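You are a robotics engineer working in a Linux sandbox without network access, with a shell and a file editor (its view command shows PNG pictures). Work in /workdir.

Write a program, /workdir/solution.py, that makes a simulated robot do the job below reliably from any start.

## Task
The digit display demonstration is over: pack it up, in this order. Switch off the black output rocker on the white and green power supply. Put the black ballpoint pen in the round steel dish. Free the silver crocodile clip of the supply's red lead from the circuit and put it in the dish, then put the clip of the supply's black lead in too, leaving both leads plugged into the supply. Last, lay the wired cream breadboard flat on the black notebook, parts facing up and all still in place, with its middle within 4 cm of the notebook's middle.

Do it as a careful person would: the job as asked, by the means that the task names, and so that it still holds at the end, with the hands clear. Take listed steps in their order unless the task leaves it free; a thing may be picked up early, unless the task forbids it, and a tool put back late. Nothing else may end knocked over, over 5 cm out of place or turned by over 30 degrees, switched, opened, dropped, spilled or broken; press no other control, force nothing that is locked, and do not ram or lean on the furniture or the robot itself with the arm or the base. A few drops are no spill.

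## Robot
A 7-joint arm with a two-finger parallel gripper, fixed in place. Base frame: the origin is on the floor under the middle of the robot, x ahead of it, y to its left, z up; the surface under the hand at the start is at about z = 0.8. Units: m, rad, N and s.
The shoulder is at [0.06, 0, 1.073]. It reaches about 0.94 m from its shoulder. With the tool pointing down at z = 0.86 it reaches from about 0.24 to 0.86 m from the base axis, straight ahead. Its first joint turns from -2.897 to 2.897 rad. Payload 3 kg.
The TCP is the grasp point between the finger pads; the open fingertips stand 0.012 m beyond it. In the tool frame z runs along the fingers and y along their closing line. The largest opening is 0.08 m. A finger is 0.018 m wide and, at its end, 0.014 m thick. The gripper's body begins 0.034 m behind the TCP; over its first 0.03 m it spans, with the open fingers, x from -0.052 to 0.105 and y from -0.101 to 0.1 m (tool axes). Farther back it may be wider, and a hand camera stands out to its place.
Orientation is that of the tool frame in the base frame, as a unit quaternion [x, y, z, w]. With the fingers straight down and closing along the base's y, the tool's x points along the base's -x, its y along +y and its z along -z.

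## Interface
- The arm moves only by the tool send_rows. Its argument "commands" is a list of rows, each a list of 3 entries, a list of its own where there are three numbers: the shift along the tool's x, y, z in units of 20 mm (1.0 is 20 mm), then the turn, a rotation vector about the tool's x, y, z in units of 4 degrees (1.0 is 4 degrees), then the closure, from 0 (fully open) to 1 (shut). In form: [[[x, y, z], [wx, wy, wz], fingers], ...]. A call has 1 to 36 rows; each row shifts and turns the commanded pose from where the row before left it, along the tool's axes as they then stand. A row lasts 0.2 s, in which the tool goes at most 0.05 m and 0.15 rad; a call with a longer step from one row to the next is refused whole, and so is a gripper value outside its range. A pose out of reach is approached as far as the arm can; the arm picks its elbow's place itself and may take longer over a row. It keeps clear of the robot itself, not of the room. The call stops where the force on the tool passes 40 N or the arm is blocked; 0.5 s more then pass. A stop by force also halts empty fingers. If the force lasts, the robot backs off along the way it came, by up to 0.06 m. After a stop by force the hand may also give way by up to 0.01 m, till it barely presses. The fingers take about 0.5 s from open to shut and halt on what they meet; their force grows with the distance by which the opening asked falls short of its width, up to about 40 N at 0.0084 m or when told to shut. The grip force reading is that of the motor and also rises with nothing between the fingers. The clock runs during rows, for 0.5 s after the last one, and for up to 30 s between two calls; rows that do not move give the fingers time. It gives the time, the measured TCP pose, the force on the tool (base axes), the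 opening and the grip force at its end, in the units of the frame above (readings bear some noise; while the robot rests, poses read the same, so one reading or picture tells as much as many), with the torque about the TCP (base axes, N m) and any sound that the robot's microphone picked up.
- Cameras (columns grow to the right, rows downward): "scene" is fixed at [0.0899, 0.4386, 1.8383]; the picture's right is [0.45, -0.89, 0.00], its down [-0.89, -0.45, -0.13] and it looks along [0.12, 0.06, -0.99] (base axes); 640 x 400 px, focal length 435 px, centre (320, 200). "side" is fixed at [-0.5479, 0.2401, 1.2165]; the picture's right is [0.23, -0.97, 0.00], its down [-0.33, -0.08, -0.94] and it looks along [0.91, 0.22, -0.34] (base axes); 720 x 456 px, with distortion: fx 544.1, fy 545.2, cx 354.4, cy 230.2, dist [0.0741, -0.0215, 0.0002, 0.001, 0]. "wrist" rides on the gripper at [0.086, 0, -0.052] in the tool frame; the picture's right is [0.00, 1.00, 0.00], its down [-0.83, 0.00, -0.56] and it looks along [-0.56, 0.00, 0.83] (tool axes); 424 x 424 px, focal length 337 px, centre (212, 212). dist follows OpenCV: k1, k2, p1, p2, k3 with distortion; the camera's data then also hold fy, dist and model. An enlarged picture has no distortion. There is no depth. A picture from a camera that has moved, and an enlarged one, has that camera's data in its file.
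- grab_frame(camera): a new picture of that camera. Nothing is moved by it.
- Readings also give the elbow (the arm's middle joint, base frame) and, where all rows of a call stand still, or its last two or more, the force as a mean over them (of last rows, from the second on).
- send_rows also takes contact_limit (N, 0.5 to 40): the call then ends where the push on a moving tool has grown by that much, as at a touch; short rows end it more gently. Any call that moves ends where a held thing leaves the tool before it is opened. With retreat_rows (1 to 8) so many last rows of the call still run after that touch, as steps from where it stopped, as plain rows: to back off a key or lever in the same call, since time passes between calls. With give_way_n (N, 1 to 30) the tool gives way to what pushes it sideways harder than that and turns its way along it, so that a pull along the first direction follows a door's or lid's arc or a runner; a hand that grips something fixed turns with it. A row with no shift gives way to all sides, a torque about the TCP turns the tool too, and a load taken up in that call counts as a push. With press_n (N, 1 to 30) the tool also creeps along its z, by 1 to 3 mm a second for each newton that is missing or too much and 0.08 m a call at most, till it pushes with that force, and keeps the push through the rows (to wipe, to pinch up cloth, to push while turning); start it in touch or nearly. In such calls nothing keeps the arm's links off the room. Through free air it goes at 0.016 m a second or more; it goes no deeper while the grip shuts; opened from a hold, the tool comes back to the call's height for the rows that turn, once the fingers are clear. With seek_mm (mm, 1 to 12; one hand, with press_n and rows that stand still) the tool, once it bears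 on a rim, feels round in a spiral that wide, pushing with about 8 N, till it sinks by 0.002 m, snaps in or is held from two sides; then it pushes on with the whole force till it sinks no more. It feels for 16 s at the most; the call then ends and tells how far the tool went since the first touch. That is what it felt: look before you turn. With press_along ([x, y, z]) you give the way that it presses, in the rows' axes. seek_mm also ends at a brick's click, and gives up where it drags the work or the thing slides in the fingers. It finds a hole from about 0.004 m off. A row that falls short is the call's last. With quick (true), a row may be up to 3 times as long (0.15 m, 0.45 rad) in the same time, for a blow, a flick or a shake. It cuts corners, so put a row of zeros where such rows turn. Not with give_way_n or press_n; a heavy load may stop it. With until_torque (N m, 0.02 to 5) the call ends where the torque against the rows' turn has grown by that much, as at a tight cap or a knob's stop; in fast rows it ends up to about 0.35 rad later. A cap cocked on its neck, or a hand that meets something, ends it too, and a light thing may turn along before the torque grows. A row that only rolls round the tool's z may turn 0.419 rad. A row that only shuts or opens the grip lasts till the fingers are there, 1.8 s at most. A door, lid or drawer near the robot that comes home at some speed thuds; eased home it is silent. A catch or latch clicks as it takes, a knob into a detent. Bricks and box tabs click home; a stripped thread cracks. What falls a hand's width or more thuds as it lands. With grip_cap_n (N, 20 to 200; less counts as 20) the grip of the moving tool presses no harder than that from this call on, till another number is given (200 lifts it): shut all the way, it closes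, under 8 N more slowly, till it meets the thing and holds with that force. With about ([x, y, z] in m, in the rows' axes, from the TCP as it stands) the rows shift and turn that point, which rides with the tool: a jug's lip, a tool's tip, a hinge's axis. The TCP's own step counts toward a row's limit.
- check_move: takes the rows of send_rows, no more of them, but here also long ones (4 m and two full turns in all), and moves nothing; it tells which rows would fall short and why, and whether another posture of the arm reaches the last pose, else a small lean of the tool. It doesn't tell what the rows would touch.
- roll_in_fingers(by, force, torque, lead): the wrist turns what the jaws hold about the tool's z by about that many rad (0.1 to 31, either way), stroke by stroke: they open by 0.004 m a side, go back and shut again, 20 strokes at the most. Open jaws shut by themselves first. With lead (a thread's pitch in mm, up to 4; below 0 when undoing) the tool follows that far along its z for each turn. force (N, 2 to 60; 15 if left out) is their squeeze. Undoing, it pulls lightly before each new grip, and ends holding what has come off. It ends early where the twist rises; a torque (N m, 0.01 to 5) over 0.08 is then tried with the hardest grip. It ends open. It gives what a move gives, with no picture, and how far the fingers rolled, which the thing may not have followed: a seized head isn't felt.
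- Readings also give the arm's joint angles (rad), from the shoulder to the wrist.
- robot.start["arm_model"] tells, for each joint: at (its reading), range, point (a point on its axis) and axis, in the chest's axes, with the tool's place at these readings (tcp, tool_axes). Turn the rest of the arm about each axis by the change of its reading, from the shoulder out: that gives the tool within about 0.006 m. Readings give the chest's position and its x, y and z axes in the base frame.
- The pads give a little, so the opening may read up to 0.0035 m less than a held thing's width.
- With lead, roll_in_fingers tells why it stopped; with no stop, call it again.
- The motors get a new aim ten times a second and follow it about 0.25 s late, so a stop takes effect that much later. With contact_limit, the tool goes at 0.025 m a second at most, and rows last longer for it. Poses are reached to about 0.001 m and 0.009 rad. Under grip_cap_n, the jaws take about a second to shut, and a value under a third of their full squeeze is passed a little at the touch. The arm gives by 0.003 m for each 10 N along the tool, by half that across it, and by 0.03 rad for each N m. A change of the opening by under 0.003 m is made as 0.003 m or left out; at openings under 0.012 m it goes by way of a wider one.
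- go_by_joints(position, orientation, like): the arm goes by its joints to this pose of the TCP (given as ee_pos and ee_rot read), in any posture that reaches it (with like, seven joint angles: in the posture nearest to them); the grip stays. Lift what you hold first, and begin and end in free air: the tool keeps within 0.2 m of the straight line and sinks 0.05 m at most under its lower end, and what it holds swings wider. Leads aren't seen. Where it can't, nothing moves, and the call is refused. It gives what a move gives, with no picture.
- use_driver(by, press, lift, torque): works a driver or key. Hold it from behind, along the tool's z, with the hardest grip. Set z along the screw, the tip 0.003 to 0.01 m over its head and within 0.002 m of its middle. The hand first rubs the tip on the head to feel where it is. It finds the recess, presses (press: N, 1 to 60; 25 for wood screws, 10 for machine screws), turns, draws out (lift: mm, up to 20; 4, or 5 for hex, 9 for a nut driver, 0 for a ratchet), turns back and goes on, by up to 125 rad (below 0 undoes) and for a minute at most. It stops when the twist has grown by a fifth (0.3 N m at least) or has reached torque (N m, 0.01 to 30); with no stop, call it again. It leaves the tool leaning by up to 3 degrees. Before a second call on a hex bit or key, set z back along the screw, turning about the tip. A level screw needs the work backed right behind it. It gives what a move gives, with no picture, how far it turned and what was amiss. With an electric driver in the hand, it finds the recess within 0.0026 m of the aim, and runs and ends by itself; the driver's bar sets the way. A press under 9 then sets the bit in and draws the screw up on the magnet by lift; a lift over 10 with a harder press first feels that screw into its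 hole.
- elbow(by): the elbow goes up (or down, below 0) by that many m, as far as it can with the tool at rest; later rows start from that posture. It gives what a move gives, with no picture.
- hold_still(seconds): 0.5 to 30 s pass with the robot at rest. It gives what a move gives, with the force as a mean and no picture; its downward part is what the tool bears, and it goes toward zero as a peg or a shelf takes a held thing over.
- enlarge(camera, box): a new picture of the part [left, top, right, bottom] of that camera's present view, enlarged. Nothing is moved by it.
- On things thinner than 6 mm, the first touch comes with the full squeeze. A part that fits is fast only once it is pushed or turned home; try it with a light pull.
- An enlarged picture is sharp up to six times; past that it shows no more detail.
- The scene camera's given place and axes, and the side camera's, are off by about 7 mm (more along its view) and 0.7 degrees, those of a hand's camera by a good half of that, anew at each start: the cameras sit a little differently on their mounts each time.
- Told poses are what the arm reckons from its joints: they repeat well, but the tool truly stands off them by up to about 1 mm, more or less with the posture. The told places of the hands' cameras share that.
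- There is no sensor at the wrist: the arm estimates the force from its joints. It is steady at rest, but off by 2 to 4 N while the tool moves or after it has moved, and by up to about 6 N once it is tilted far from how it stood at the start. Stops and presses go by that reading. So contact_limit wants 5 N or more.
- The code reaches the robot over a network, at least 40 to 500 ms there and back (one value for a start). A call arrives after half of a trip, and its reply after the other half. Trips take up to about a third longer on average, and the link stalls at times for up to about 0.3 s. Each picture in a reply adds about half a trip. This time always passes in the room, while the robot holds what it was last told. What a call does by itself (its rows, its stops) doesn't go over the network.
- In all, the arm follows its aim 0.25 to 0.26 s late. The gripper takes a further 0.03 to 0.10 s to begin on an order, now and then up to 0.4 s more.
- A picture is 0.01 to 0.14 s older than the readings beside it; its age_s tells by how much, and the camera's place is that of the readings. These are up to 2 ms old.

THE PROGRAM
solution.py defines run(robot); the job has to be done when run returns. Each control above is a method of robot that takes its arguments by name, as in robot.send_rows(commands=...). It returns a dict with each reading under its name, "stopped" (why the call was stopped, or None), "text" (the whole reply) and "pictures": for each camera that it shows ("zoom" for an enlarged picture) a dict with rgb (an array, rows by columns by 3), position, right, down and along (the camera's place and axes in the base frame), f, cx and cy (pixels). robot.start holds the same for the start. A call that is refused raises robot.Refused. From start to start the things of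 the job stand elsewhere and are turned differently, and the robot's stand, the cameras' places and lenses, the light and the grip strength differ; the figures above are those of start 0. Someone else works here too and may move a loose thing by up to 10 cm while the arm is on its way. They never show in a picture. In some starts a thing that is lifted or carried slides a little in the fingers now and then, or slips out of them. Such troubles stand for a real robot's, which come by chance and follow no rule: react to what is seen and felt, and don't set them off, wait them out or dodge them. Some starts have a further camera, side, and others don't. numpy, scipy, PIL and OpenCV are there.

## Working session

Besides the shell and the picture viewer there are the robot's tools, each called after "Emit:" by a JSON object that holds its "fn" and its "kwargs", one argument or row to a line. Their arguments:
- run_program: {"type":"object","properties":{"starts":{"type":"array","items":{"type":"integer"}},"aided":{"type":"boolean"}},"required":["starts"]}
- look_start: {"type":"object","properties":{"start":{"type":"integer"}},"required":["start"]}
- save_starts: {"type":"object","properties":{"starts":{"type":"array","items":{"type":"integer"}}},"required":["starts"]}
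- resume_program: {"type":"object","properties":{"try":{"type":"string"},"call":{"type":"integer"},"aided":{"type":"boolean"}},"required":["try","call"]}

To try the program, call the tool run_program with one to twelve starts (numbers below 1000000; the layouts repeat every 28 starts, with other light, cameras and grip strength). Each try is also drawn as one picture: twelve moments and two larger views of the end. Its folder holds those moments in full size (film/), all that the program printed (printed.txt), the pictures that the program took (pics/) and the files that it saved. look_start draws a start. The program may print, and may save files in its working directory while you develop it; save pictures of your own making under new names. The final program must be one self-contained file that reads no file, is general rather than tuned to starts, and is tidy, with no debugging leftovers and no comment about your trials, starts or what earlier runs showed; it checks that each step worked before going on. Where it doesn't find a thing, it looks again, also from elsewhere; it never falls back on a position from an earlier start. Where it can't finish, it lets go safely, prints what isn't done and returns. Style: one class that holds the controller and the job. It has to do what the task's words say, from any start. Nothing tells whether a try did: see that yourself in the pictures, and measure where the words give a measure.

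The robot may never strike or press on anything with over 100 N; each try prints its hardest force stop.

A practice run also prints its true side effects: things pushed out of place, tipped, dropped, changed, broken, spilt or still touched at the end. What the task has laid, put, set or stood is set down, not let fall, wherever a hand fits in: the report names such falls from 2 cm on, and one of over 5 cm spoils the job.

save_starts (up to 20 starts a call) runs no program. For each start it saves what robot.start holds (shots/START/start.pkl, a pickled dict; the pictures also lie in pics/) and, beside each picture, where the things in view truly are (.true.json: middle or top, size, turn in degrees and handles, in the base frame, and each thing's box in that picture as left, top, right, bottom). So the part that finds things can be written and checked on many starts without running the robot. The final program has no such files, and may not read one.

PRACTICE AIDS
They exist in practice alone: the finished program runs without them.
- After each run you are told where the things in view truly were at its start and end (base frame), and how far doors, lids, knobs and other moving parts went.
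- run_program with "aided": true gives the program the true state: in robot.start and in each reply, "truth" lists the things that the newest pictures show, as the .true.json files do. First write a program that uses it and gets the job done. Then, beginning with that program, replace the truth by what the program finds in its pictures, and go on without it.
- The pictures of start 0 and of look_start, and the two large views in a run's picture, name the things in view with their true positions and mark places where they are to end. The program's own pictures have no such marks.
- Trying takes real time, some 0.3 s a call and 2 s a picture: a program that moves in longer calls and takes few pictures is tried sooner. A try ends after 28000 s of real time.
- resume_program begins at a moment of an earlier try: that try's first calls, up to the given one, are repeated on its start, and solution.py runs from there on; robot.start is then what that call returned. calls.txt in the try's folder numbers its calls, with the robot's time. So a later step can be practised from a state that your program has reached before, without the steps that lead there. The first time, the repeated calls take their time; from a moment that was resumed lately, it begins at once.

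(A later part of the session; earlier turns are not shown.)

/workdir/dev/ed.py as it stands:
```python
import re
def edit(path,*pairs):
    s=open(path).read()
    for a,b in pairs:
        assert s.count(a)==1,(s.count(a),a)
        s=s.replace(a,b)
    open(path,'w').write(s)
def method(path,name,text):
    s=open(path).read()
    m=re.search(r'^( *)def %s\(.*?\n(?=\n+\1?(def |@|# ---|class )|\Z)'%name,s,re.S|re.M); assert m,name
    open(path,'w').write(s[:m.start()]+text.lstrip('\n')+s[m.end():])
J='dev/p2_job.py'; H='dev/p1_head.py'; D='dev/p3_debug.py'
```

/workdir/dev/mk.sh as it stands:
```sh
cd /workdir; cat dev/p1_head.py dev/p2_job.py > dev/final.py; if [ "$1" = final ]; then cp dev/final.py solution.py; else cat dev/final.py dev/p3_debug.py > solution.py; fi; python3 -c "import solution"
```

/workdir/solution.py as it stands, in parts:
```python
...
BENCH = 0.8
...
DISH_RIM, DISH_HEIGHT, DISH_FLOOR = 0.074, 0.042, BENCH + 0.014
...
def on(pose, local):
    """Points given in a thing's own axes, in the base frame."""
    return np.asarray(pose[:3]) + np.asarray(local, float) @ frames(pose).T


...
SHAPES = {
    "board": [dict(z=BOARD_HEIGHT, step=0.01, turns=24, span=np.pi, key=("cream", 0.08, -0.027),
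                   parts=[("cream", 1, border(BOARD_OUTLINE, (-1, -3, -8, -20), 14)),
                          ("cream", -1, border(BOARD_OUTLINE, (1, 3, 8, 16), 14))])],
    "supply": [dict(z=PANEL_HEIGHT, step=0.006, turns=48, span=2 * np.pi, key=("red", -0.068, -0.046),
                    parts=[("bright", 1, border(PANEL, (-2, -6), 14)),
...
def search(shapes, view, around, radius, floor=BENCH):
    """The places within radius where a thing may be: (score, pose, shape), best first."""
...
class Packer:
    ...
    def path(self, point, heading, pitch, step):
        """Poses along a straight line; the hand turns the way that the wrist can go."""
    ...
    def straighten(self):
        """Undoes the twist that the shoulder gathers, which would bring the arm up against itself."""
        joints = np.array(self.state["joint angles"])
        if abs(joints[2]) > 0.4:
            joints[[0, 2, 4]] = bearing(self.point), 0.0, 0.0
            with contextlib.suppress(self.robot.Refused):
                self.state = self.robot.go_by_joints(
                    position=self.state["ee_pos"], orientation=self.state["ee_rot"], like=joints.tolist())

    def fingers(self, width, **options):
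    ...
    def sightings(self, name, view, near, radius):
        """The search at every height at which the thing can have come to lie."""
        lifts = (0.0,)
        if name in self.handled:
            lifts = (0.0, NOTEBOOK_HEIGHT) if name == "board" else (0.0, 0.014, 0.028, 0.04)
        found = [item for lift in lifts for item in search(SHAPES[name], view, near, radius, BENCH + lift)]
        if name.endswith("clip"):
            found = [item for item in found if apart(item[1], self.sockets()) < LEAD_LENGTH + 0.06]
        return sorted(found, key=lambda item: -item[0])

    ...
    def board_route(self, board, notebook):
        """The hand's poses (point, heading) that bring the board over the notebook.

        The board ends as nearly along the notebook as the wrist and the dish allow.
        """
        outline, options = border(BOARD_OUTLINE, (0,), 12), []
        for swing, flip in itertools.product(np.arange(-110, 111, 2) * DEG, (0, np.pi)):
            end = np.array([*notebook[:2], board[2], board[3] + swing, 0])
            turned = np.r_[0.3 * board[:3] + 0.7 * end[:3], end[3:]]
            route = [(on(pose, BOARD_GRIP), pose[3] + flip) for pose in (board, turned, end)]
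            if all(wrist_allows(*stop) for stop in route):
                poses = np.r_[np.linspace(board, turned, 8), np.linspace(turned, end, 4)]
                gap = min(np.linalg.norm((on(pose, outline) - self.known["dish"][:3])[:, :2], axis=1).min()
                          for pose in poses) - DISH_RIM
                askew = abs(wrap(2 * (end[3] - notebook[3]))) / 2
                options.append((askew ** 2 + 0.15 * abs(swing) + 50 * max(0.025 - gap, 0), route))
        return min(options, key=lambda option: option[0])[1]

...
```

Emit:
{"fn": "run_program", "kwargs": {
  "starts": [1008,1009,1010,1011,1012,1013,1014]
}}

```text
start 1008: the program ran to its end; ended at 409 s after 206 calls; force stops 0; side effects: none; picture: runs/031_start1008/film.png
truly, at the start (base frame, m): supply output switch middle [0.342, 0.781, 0.87], turned to 10.0 degrees (shut -10.0, open 10.0); ballpoint pen middle [0.418, 0.441, 0.811], turned -122.0 degrees; steel parts dish middle [0.021, 0.486, 0.821], turned 160.0 degrees; red lead alligator clip middle [0.364, 0.467, 0.803], turned -59.0 degrees; black lead alligator clip middle [0.252, 0.715, 0.803], turned -10.0 degrees; wired breadboard middle [0.483, 0.504, 0.804], turned -45.0 degrees; notebook middle [0.364, 0.218, 0.806], turned -123.0 degrees; calculator clear key middle [0.518, 0.248, 0.816], slid to -0.0 (shut 0.0, open 0.002); calculator zero key middle [0.534, 0.232, 0.816], slid to -0.0 (shut 0.0, open 0.002); calculator one key middle [0.534, 0.264, 0.816], slid to -0.0 (shut 0.0, open 0.002); pen click button middle [0.381, 0.383, 0.804], slid to -0.0 (shut 0.0, open 0.006); calculator two key middle [0.55, 0.248, 0.816], slid to -0.0 (shut 0.0, open 0.002); calculator equals key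 middle [0.55, 0.216, 0.816], slid to -0.0 (shut 0.0, open 0.002); calculator four key middle [0.549, 0.28, 0.816], slid to -0.0 (shut 0.0, open 0.002); calculator three key middle [0.566, 0.232, 0.816], slid to -0.0 (shut 0.0, open 0.002); calculator five key middle [0.566, 0.264, 0.816], slid to -0.0 (shut 0.0, open 0.002)
truly, at the end (base frame, m): supply output switch middle [0.342, 0.78, 0.87], turned to -10.0 degrees (shut -10.0, open 10.0); ballpoint pen middle [0.024, 0.481, 0.828], turned -129.0 degrees; steel parts dish middle [0.021, 0.486, 0.821], turned 160.0 degrees; red lead alligator clip middle [0.048, 0.46, 0.818], turned 156.0 degrees; black lead alligator clip middle [0.0, 0.504, 0.821], turned 146.0 degrees; wired breadboard middle [0.361, 0.214, 0.817], turned -37.0 degrees; notebook middle [0.364, 0.218, 0.806], turned -123.0 degrees; bit eight jumper middle [0.359, 0.214, 0.83], turned -37.0 degrees; bit four jumper middle [0.357, 0.218, 0.829], turned -37.0 degrees; segment e resistor middle [0.351, 0.246, 0.828], turned -37.0 degrees; segment d resistor middle [0.35, 0.24, 0.827], turned -37.0 degrees; bit two jumper middle [0.356, 0.217, 0.826], turned -37.0 degrees; segment c resistor middle [0.354, 0.242, 0.826], turned -37.0 degrees; tall unused rail jumper middle [0.376, 0.194, 0.826], turned -37.0 degrees; segment e jumper middle [0.388, 0.243, 0.828], turned -37.0 degrees; bit one jumper middle [0.363, 0.211, 0.823], turned -37.0 degrees
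truly, parts that move: supply output switch turns from -10 (shut) to 10 (open) degrees: 10 at the start, -10 to 10 on the way, -10 at the end; calculator clear key slides from 0 (shut) to 2 (open) mm: -0 at the start, -0 to -0 on the way, -0 at the end; calculator zero key slides from 0 (shut) to 2 (open) mm: -0 at the start, -0 to -0 on the way, -0 at the end; calculator one key slides from 0 (shut) to 2 (open) mm: -0 at the start, -0 to -0 on the way, -0 at the end; pen click button slides from 0 (shut) to 6 (open) mm: -0 at the start, -0 to -0 on the way, -0 at the end; calculator two key slides from 0 (shut) to 2 (open) mm: -0 at the start, -0 to -0 on the way, -0 at the end; calculator equals key slides from 0 (shut) to 2 (open) mm: -0 at the start, -0 to -0 on the way, -0 at the end; calculator four key slides from 0 (shut) to 2 (open) mm: -0 at the start, -0 to -0 on the way, -0 at the end
All packed up.

start 1009: the program ran to its end; ended at 312 s after 189 calls; force stops 0; side effects: none; picture: runs/031_start1009/film.png
truly, at the start (base frame, m): supply output switch middle [0.59, 0.533, 0.87], turned to 10.0 degrees (shut -10.0, open 10.0); ballpoint pen middle [0.666, 0.194, 0.811], turned -122.0 degrees; steel parts dish middle [0.41, 0.17, 0.821], turned 157.0 degrees; red lead alligator clip middle [0.612, 0.219, 0.803], turned -59.0 degrees; black lead alligator clip middle [0.381, 0.449, 0.804], turned -24.0 degrees; wired breadboard middle [0.73, 0.256, 0.804], turned -45.0 degrees; notebook middle [0.62, -0.103, 0.806], turned 64.0 degrees; bench lamp head middle [0.682, 0.47, 1.201], turned to -0.0 degrees (shut 0.0, open 45.0); red supply lead middle [0.476, 0.388, 0.814]; black supply lead middle [0.455, 0.438, 0.817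]; black lead clip jaw middle [0.395, 0.466, 0.804], turned to -2.2 degrees (shut 0.0, open 21.0); red lead clip jaw middle [0.633, 0.225, 0.804], turned to 0.0 degrees (shut 0.0, open 21.0); black supply lead plug middle [0.545, 0.564, 0.874], turned -45.0 degrees; red supply lead plug middle [0.521, 0.588, 0.874], turned -45.0 degrees; ten-way switch block middle [0.691, 0.257, 0.81], turned -45.0 degrees
truly, at the end (base frame, m): supply output switch middle [0.589, 0.533, 0.87], turned to -10.0 degrees (shut -10.0, open 10.0); ballpoint pen middle [0.41, 0.167, 0.829], turned -106.0 degrees; steel parts dish middle [0.41, 0.17, 0.821], turned 157.0 degrees; red lead alligator clip middle [0.444, 0.154, 0.818], turned 178.0 degrees; black lead alligator clip middle [0.383, 0.185, 0.823], turned 169.0 degrees; wired breadboard middle [0.619, -0.102, 0.817], turned -29.0 degrees; notebook middle [0.62, -0.103, 0.806], turned 64.0 degrees; bit eight jumper middle [0.616, -0.102, 0.83], turned -29.0 degrees; bit four jumper middle [0.614, -0.099, 0.829], turned -29.0 degrees; segment e resistor middle [0.604, -0.072, 0.828], turned -29.0 degrees; segment d resistor middle [0.604, -0.078, 0.827], turned -29.0 degrees; bit two jumper middle [0.613, -0.099, 0.826], turned -29.0 degrees; segment c resistor middle [0.608, -0.075, 0.826], turned -29.0 degrees; tall unused rail jumper middle [0.636, -0.119, 0.826], turned -29.0 degrees; segment e jumper middle [0.641, -0.069, 0.828], turned -29.0 degrees; bit one jumper middle [0.621, -0.105, 0.823], turned -29.0 degrees
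truly, parts that move: supply output switch turns from -10 (shut) to 10 (open) degrees: 10 at the start, -10 to 10 on the way, -10 at the end; bench lamp head turns from 0 (shut) to 45 (open) degrees: -0 at the start, -0 to -0 on the way, -0 at the end; black lead clip jaw turns from 0 (shut) to 21 (open) degrees: -2.2 at the start, -2.2 to 10.6 on the way, -2.2 at the end; red lead clip jaw turns from 0 (shut) to 21 (open) degrees: 0 at the start, -2.2 to 12.7 on the way, -2.2 at the end; pen click button slides from 0 (shut) to 6 (open) mm: -0 at the start, -0 to -0 on the way, -0 at the end; supply mains switch turns from -10 (shut) to 10 (open) degrees: 10 at the start, 10 to 10 on the way, 10 at the end; current limit selector turns from 0 (shut) to 120 (open) degrees: 80 at the start, 80 to 80 on the way, 80 at the end; voltage selector turns from 0 (shut) to 160 (open) degrees: 80 at the start, 80 to 80 on the way, 80 at the end
All packed up.

start 1010: the program ran to its end; ended at 349 s after 209 calls; force stops 0; side effects: none; picture: runs/031_start1010/film.png
truly, at the start (base frame, m): supply output switch middle [0.625, 0.569, 0.87], turned to 10.0 degrees (shut -10.0, open 10.0); ballpoint pen middle [0.701, 0.229, 0.811], turned -122.0 degrees; steel parts dish middle [0.371, 0.206, 0.821], turned -20.0 degrees; red lead alligator clip middle [0.647, 0.255, 0.803], turned -59.0 degrees; black lead alligator clip middle [0.45, 0.532, 0.806], turned -86.0 degrees; wired breadboard middle [0.766, 0.292, 0.804], turned -45.0 degrees; notebook middle [0.682, -0.086, 0.806], turned 130.0 degrees; red supply lead middle [0.512, 0.423, 0.813]; black supply lead middle [0.467, 0.533, 0.836]; bench lamp head middle [0.717, 0.505, 1.201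], turned to -0.0 degrees (shut 0.0, open 45.0); black lead clip jaw middle [0.471, 0.527, 0.808], turned to -2.2 degrees (shut 0.0, open 21.0); black supply lead plug middle [0.581, 0.599, 0.874], turned -45.0 degrees; red lead clip jaw middle [0.668, 0.261, 0.804], turned to 0.1 degrees (shut 0.0, open 21.0); red supply lead plug middle [0.557, 0.623, 0.874], turned -45.0 degrees
truly, at the end (base frame, m): supply output switch middle [0.625, 0.568, 0.87], turned to -10.0 degrees (shut -10.0, open 10.0); ballpoint pen middle [0.37, 0.203, 0.829], turned -116.0 degrees; steel parts dish middle [0.371, 0.206, 0.821], turned -20.0 degrees; red lead alligator clip middle [0.403, 0.18, 0.818], turned 162.0 degrees; black lead alligator clip middle [0.345, 0.222, 0.819], turned -118.0 degrees; wired breadboard middle [0.679, -0.082, 0.817], turned 35.0 degrees; notebook middle [0.682, -0.086, 0.806], turned 130.0 degrees; bit eight jumper middle [0.678, -0.085, 0.83], turned 35.0 degrees; bit four jumper middle [0.674, -0.086, 0.829], turned 35.0 degrees; segment e resistor middle [0.645, -0.083, 0.828], turned 35.0 degrees; segment d resistor middle [0.65, -0.085, 0.827], turned 35.0 degrees; bit two jumper middle [0.674, -0.086, 0.826], turned 35.0 degrees; segment c resistor middle [0.65, -0.08, 0.826], turned 35.0 degrees; tall unused rail jumper middle [0.702, -0.075, 0.826], turned 35.0 degrees; segment e jumper middle [0.659, -0.048, 0.828], turned 35.0 degrees; bit one jumper middle [0.682, -0.082, 0.823], turned 35.0 degrees
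truly, parts that move: supply output switch turns from -10 (shut) to 10 (open) degrees: 10 at the start, -10 to 10 on the way, -10 at the end; bench lamp head turns from 0 (shut) to 45 (open) degrees: -0 at the start, -0 to -0 on the way, -0 at the end; black lead clip jaw turns from 0 (shut) to 21 (open) degrees: -2.2 at the start, -2.2 to -2.2 on the way, -2.2 at the end; red lead clip jaw turns from 0 (shut) to 21 (open) degrees: 0.1 at the start, -2.2 to 13.4 on the way, -2.2 at the end; pen click button slides from 0 (shut) to 6 (open) mm: -0 at the start, -0 to -0 on the way, -0 at the end; supply mains switch turns from -10 (shut) to 10 (open) degrees: 10 at the start, 10 to 10 on the way, 10 at the end; current limit selector turns from 0 (shut) to 120 (open) degrees: 80 at the start, 80 to 80 on the way, 80 at the end; voltage selector turns from 0 (shut) to 160 (open) degrees: 80 at the start, 80 to 80 on the way, 80 at the end
Trying again: the black lead is caught
All packed up.

start 1011: the program ran to its end; ended at 403 s after 199 calls; force stops 0; side effects: none; picture: runs/031_start1011/film.png
truly, at the start (base frame, m): supply output switch middle [0.09, 0.794, 0.87], turned to 10.0 degrees (shut -10.0, open 10.0); ballpoint pen middle [0.384, 0.608, 0.811], turned -77.0 degrees; steel parts dish middle [-0.007, 0.367, 0.821], turned -83.0 degrees; red lead alligator clip middle [0.327, 0.588, 0.803], turned -14.0 degrees; black lead alligator clip middle [0.201, 0.59, 0.803], turned 33.0 degrees; wired breadboard middle [0.385, 0.698, 0.804], turned 0.0 degrees; notebook middle [0.651, 0.382, 0.806], turned -175.0 degrees
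truly, at the end (base frame, m): supply output switch middle [0.09, 0.794, 0.87], turned to -10.0 degrees (shut -10.0, open 10.0); ballpoint pen middle [-0.006, 0.365, 0.829], turned -93.0 degrees; steel parts dish middle [-0.007, 0.367, 0.821], turned -83.0 degrees; red lead alligator clip middle [0.03, 0.359, 0.818], turned -166.0 degrees; black lead alligator clip middle [-0.033, 0.364, 0.82], turned -176.0 degrees; wired breadboard middle [0.647, 0.381, 0.817], turned -80.0 degrees; notebook middle [0.651, 0.382, 0.806], turned -175.0 degrees; bit eight jumper middle [0.645, 0.383, 0.83], turned -80.0 degrees; bit four jumper middle [0.646, 0.387, 0.829], turned -80.0 degrees; segment e resistor middle [0.661, 0.412, 0.828], turned -80.0 degrees; segment d resistor middle [0.657, 0.408, 0.827], turned -80.0 degrees; bit two jumper middle [0.646, 0.387, 0.826], turned -80.0 degrees; segment c resistor middle [0.661, 0.406, 0.826], turned -80.0 degrees; tall unused rail jumper middle [0.644, 0.357, 0.826], turned -80.0 degrees; segment e jumper middle [0.686, 0.384, 0.828], turned -80.0 degrees; bit one jumper middle [0.646, 0.378, 0.823], turned -80.0 degrees
truly, parts that move: supply output switch turns from -10 (shut) to 10 (open) degrees: 10 at the start, -10 to 10 on the way, -10 at the end; pen click button slides from 0 (shut) to 6 (open) mm: -0 at the start, -0 to -0 on the way, -0 at the end; red lead clip jaw turns from 0 (shut) to 21 (open) degrees: 0.1 at the start, -2.2 to 16.3 on the way, -2.2 at the end; supply mains switch turns from -10 (shut) to 10 (open) degrees: 10 at the start, 10 to 10 on the way, 10 at the end; black lead clip jaw turns from 0 (shut) to 21 (open) degrees: -2.2 at the start, -2.2 to 12.9 on the way, -2.2 at the end; voltage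 selector turns from 0 (shut) to 160 (open) degrees: 80 at the start, 80 to 80 on the way, 80 at the end; current limit selector turns from 0 (shut) to 120 (open) degrees: 80 at the start, 80 to 80 on the way, 80 at the end; bench lamp head turns from 0 (shut) to 45 (open) degrees: -0 at the start, -0 to -0 on the way, -0 at the end
All packed up.

start 1012: the program ran to its end; ended at 331 s after 194 calls; force stops 1, the hardest at 43 N; side effects: none; picture: runs/031_start1012/film.png
truly, at the start (base frame, m): supply output switch middle [0.555, 0.569, 0.87], turned to 10.0 degrees (shut -10.0, open 10.0); ballpoint pen middle [0.63, 0.229, 0.811], turned -122.0 degrees; steel parts dish middle [0.293, 0.267, 0.821], turned 18.0 degrees; red lead alligator clip middle [0.576, 0.255, 0.803], turned -59.0 degrees; black lead alligator clip middle [0.427, 0.513, 0.806], turned -144.0 degrees; wired breadboard middle [0.695, 0.292, 0.804], turned -45.0 degrees; notebook middle [0.67, -0.112, 0.806], turned -135.0 degrees; pen click button middle [0.593, 0.171, 0.804], slid to -0.0 (shut 0.0, open 0.006); red lead clip jaw middle [0.597, 0.261, 0.804], turned to 0.0 degrees (shut 0.0, open 21.0); supply wire middle [0.618, 0.276, 0.807], turned -45.0 degrees; red supply lead middle [0.441, 0.425, 0.813]; ten-way switch block middle [0.656, 0.293, 0.81], turned -45.0 degrees; bit eight jumper middle [0.692, 0.292, 0.817], turned -45.0 degrees; bit four jumper middle [0.691, 0.296, 0.816], turned -45.0 degrees; bit two jumper middle [0.691, 0.296, 0.813], turned -45.0 degrees; bit one jumper middle [0.696, 0.289, 0.81], turned -45.0 degrees
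truly, at the end (base frame, m): supply output switch middle [0.554, 0.568, 0.87], turned to -10.0 degrees (shut -10.0, open 10.0); ballpoint pen middle [0.293, 0.263, 0.829], turned -120.0 degrees; steel parts dish middle [0.293, 0.267, 0.821], turned 18.0 degrees; red lead alligator clip middle [0.321, 0.242, 0.818], turned 155.0 degrees; black lead alligator clip middle [0.273, 0.28, 0.821], turned 150.0 degrees; wired breadboard middle [0.67, -0.113, 0.817], turned -45.0 degrees; notebook middle [0.67, -0.112, 0.806], turned -135.0 degrees; bit eight jumper middle [0.668, -0.113, 0.83], turned -45.0 degrees; bit four jumper middle [0.666, -0.109, 0.829], turned -45.0 degrees; segment e resistor middle [0.665, -0.08, 0.828], turned -45.0 degrees; segment d resistor middle [0.663, -0.085, 0.827], turned -45.0 degrees; bit two jumper middle [0.666, -0.109, 0.826], turned -45.0 degrees; segment c resistor middle [0.668, -0.084, 0.826], turned -45.0 degrees; tall unused rail jumper middle [0.682, -0.134, 0.826], turned -45.0 degrees; segment e jumper middle [0.701, -0.088, 0.828], turned -45.0 degrees; bit one jumper middle [0.671, -0.116, 0.823], turned -45.0 degrees
truly, parts that move: supply output switch turns from -10 (shut) to 10 (open) degrees: 10 at the start, -10 to 10 on the way, -10 at the end; pen click button slides from 0 (shut) to 6 (open) mm: -0 at the start, -0 to -0 on the way, -0 at the end; red lead clip jaw turns from 0 (shut) to 21 (open) degrees: 0 at the start, -2.2 to 10.9 on the way, -2.2 at the end; black lead clip jaw turns from 0 (shut) to 21 (open) degrees: -2.2 at the start, -2.2 to 11.1 on the way, -2.2 at the end; supply mains switch turns from -10 (shut) to 10 (open) degrees: 10 at the start, 10 to 10 on the way, 10 at the end; voltage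 selector turns from 0 (shut) to 160 (open) degrees: 80 at the start, 80 to 80 on the way, 80 at the end; current limit selector turns from 0 (shut) to 120 (open) degrees: 80 at the start, 80 to 80 on the way, 80 at the end; bench lamp head turns from 0 (shut) to 45 (open) degrees: -0 at the start, -0 to -0 on the way, -0 at the end
All packed up.

start 1013: the program ran to its end; ended at 478 s after 282 calls; force stops 0; side effects: none; picture: runs/031_start1013/film.png
truly, at the start (base frame, m): supply output switch middle [0.04, 0.844, 0.87], turned to 10.0 degrees (shut -10.0, open 10.0); ballpoint pen middle [0.334, 0.658, 0.811], turned -77.0 degrees; steel parts dish middle [0.141, 0.401, 0.821], turned 5.0 degrees; red lead alligator clip middle [0.277, 0.638, 0.803], turned -14.0 degrees; black lead alligator clip middle [0.092, 0.656, 0.806], turned 128.0 degrees; wired breadboard middle [0.335, 0.748, 0.804], turned 0.0 degrees; notebook middle [0.365, 0.386, 0.806], turned -70.0 degrees; pliers middle [-0.312, 0.68, 0.808], turned 80.0 degrees; red supply lead middle [0.062, 0.661, 0.814]; black lead clip jaw middle [0.072, 0.647, 0.807], turned to -2.2 degrees (shut 0.0, open 21.0); black supply lead middle [0.074, 0.699, 0.815]
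truly, at the end (base frame, m): supply output switch middle [0.04, 0.844, 0.87], turned to -10.0 degrees (shut -10.0, open 10.0); ballpoint pen middle [0.143, 0.399, 0.829], turned -69.0 degrees; steel parts dish middle [0.141, 0.401, 0.821], turned 5.0 degrees; red lead alligator clip middle [0.175, 0.416, 0.824], turned -153.0 degrees; black lead alligator clip middle [0.115, 0.388, 0.826], turned -128.0 degrees; wired breadboard middle [0.366, 0.387, 0.817], turned 16.0 degrees; notebook middle [0.365, 0.386, 0.806], turned -70.0 degrees; bit eight jumper middle [0.364, 0.385, 0.83], turned 16.0 degrees; bit four jumper middle [0.36, 0.386, 0.829], turned 16.0 degrees; segment e resistor middle [0.334, 0.398, 0.828], turned 16.0 degrees; segment d resistor middle [0.338, 0.394, 0.827], turned 16.0 degrees; bit two jumper middle [0.36, 0.385, 0.826], turned 16.0 degrees; segment c resistor middle [0.34, 0.398, 0.826], turned 16.0 degrees; tall unused rail jumper middle [0.39, 0.387, 0.826], turned 16.0 degrees; segment e jumper middle [0.358, 0.426, 0.828], turned 16.0 degrees; bit one jumper middle [0.369, 0.387, 0.823], turned 16.0 degrees
truly, parts that move: supply output switch turns from -10 (shut) to 10 (open) degrees: 10 at the start, -10 to 10 on the way, -10 at the end; black lead clip jaw turns from 0 (shut) to 21 (open) degrees: -2.2 at the start, -2.2 to 11.2 on the way, -2.2 at the end; pen click button slides from 0 (shut) to 6 (open) mm: -0 at the start, -0 to -0 on the way, -0 at the end; red lead clip jaw turns from 0 (shut) to 21 (open) degrees: -0 at the start, -2.2 to 9.7 on the way, -2.2 at the end; supply mains switch turns from -10 (shut) to 10 (open) degrees: 10 at the start, 10 to 10 on the way, 10 at the end; voltage selector turns from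 0 (shut) to 160 (open) degrees: 80 at the start, 80 to 80 on the way, 80 at the end; current limit selector turns from 0 (shut) to 120 (open) degrees: 80 at the start, 80 to 80 on the way, 80 at the end; bench lamp head turns from 0 (shut) to 45 (open) degrees: -0 at the start, -0 to -0 on the way, -0 at the end
Trying again: the lead of the black clip is caught
Trying again: the black clip is not in the fingers
Trying again: the black clip is caught
All packed up.

start 1014: the program ran to its end; ended at 372 s after 213 calls; force stops 0; side effects: none; picture: runs/031_start1014/film.png
truly, at the start (base frame, m): supply output switch middle [0.14, 0.844, 0.87], turned to 10.0 degrees (shut -10.0, open 10.0); ballpoint pen middle [0.434, 0.658, 0.811], turned -77.0 degrees; steel parts dish middle [0.044, 0.446, 0.821], turned -41.0 degrees; red lead alligator clip middle [0.377, 0.638, 0.803], turned -14.0 degrees; black lead alligator clip middle [0.263, 0.67, 0.803], turned 11.0 degrees; wired breadboard middle [0.435, 0.748, 0.804], turned 0.0 degrees; notebook middle [0.476, 0.434, 0.806], turned -72.0 degrees
truly, at the end (base frame, m): supply output switch middle [0.14, 0.844, 0.87], turned to -10.0 degrees (shut -10.0, open 10.0); ballpoint pen middle [0.045, 0.444, 0.829], turned -94.0 degrees; steel parts dish middle [0.044, 0.446, 0.821], turned -41.0 degrees; red lead alligator clip middle [0.079, 0.438, 0.818], turned -172.0 degrees; black lead alligator clip middle [0.018, 0.447, 0.818], turned 176.0 degrees; wired breadboard middle [0.477, 0.433, 0.817], turned 15.0 degrees; notebook middle [0.476, 0.434, 0.806], turned -72.0 degrees; bit eight jumper middle [0.475, 0.431, 0.83], turned 15.0 degrees; bit four jumper middle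 [0.471, 0.432, 0.829], turned 15.0 degrees; segment e resistor middle [0.445, 0.444, 0.828], turned 15.0 degrees; segment d resistor middle [0.45, 0.44, 0.827], turned 15.0 degrees; bit two jumper middle [0.471, 0.431, 0.826], turned 15.0 degrees; segment c resistor middle [0.451, 0.445, 0.826], turned 15.0 degrees; tall unused rail jumper middle [0.501, 0.432, 0.826], turned 15.0 degrees; segment e jumper middle [0.47, 0.472, 0.828], turned 15.0 degrees; bit one jumper middle [0.48, 0.432, 0.823], turned 15.0 degrees
truly, parts that move: supply output switch turns from -10 (shut) to 10 (open) degrees: 10 at the start, -10 to 10 on the way, -10 at the end; pen click button slides from 0 (shut) to 6 (open) mm: -0 at the start, -0 to -0 on the way, -0 at the end; red lead clip jaw turns from 0 (shut) to 21 (open) degrees: 0 at the start, -2.2 to 11.8 on the way, -2.2 at the end; number two slide switch slides from 0 (shut) to 2 (open) mm: -0 at the start, -0 to -0 on the way, -0 at the end; number three slide switch slides from 0 (shut) to 2 (open) mm: -0 at the start, -0 to -0 on the way, -0 at the end; number five slide switch slides from 0 (shut) to 2 (open) mm: -0 at the start, -0 to -0 on the way, -0 at the end; number six slide switch slides from 0 (shut) to 2 (open) mm: -0 at the start, -0 to -0 on the way, -0 at the end; number seven slide switch slides from 0 (shut) to 2 (open) mm: -0 at the start, -0 to -0 on the way, -0 at the end
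All packed up.
```

```bash
cd /workdir && cmp solution.py dev/final.py && echo same && ls runs | tail -10 && ls runs/031_start1013 runs/031_start1013/film && ls runs/031_start1013/pics | tail -30
```

```text
same
029_start197
029_start202
030_start202
031_start1008
031_start1009
031_start1010
031_start1011
031_start1012
031_start1013
031_start1014
runs/031_start1013:
calls.txt
film
film.png
pics
printed.txt
solution.py

runs/031_start1013/film:
00_0s.png
01_22s.png
02_46s.png
03_77s.png
04_102s.png
05_125s.png
06_160s.png
07_203s.png
08_255s.png
09_362s.png
10_437s.png
11_478s.png
273_wrist.json
273_wrist.png
275_wrist.json
275_wrist.png
277_wrist.json
277_wrist.png
278_scene.json
278_scene.png
280_wrist.json
280_wrist.png
282_wrist.json
282_wrist.png
294_wrist.json
294_wrist.png
296_wrist.json
296_wrist.png
297_wrist.json
297_wrist.png
300_wrist.json
300_wrist.png
307_scene.json
307_scene.png
309_scene.json
309_scene.png
316_wrist.json
316_wrist.png
318_wrist.json
318_wrist.png
320_wrist.json
320_wrist.png
```

View /workdir/runs/031_start1013/film.png

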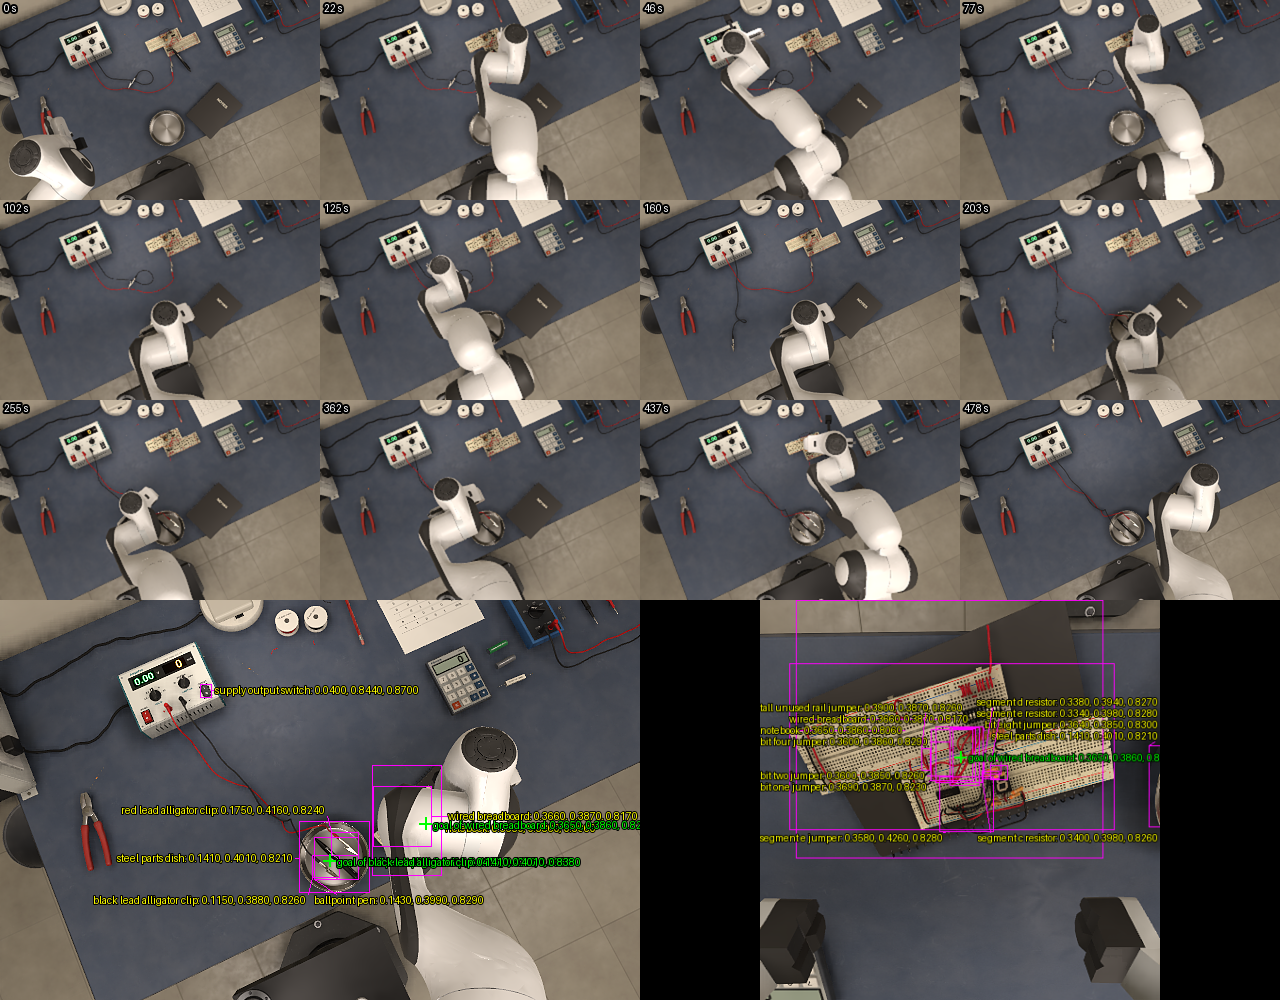

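```bash
cd /workdir && python3 - <<'E'
import sys; sys.path.insert(0,'dev')
from ed import *
edit(J,('''                self.state = self.robot.go_by_joints(
                    position=self.state["ee_pos"], orientation=self.state["ee_rot"], like=joints.tolist())
''','''                self.state = self.robot.go_by_joints(position=self.state["ee_pos"],
                                                     orientation=self.state["ee_rot"],
                                                     like=joints.tolist())
'''),
('''        found = [item for lift in lifts for item in search(SHAPES[name], view, near, radius, BENCH + lift)]
''','''        found = [item for lift in lifts
                 for item in search(SHAPES[name], view, near, radius, BENCH + lift)]
'''),
('''                gap = min(np.linalg.norm((on(pose, outline) - self.known["dish"][:3])[:, :2], axis=1).min()
                          for pose in poses) - DISH_RIM
''','''                swept = np.vstack([on(pose, outline) for pose in poses])
                gap = np.linalg.norm(swept[:, :2] - self.known["dish"][:2], axis=1).min() - DISH_RIM
'''))
E
sh dev/mk.sh final; awk 'length>104{print FNR": "length}' solution.py
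```

```text
(no output)
```

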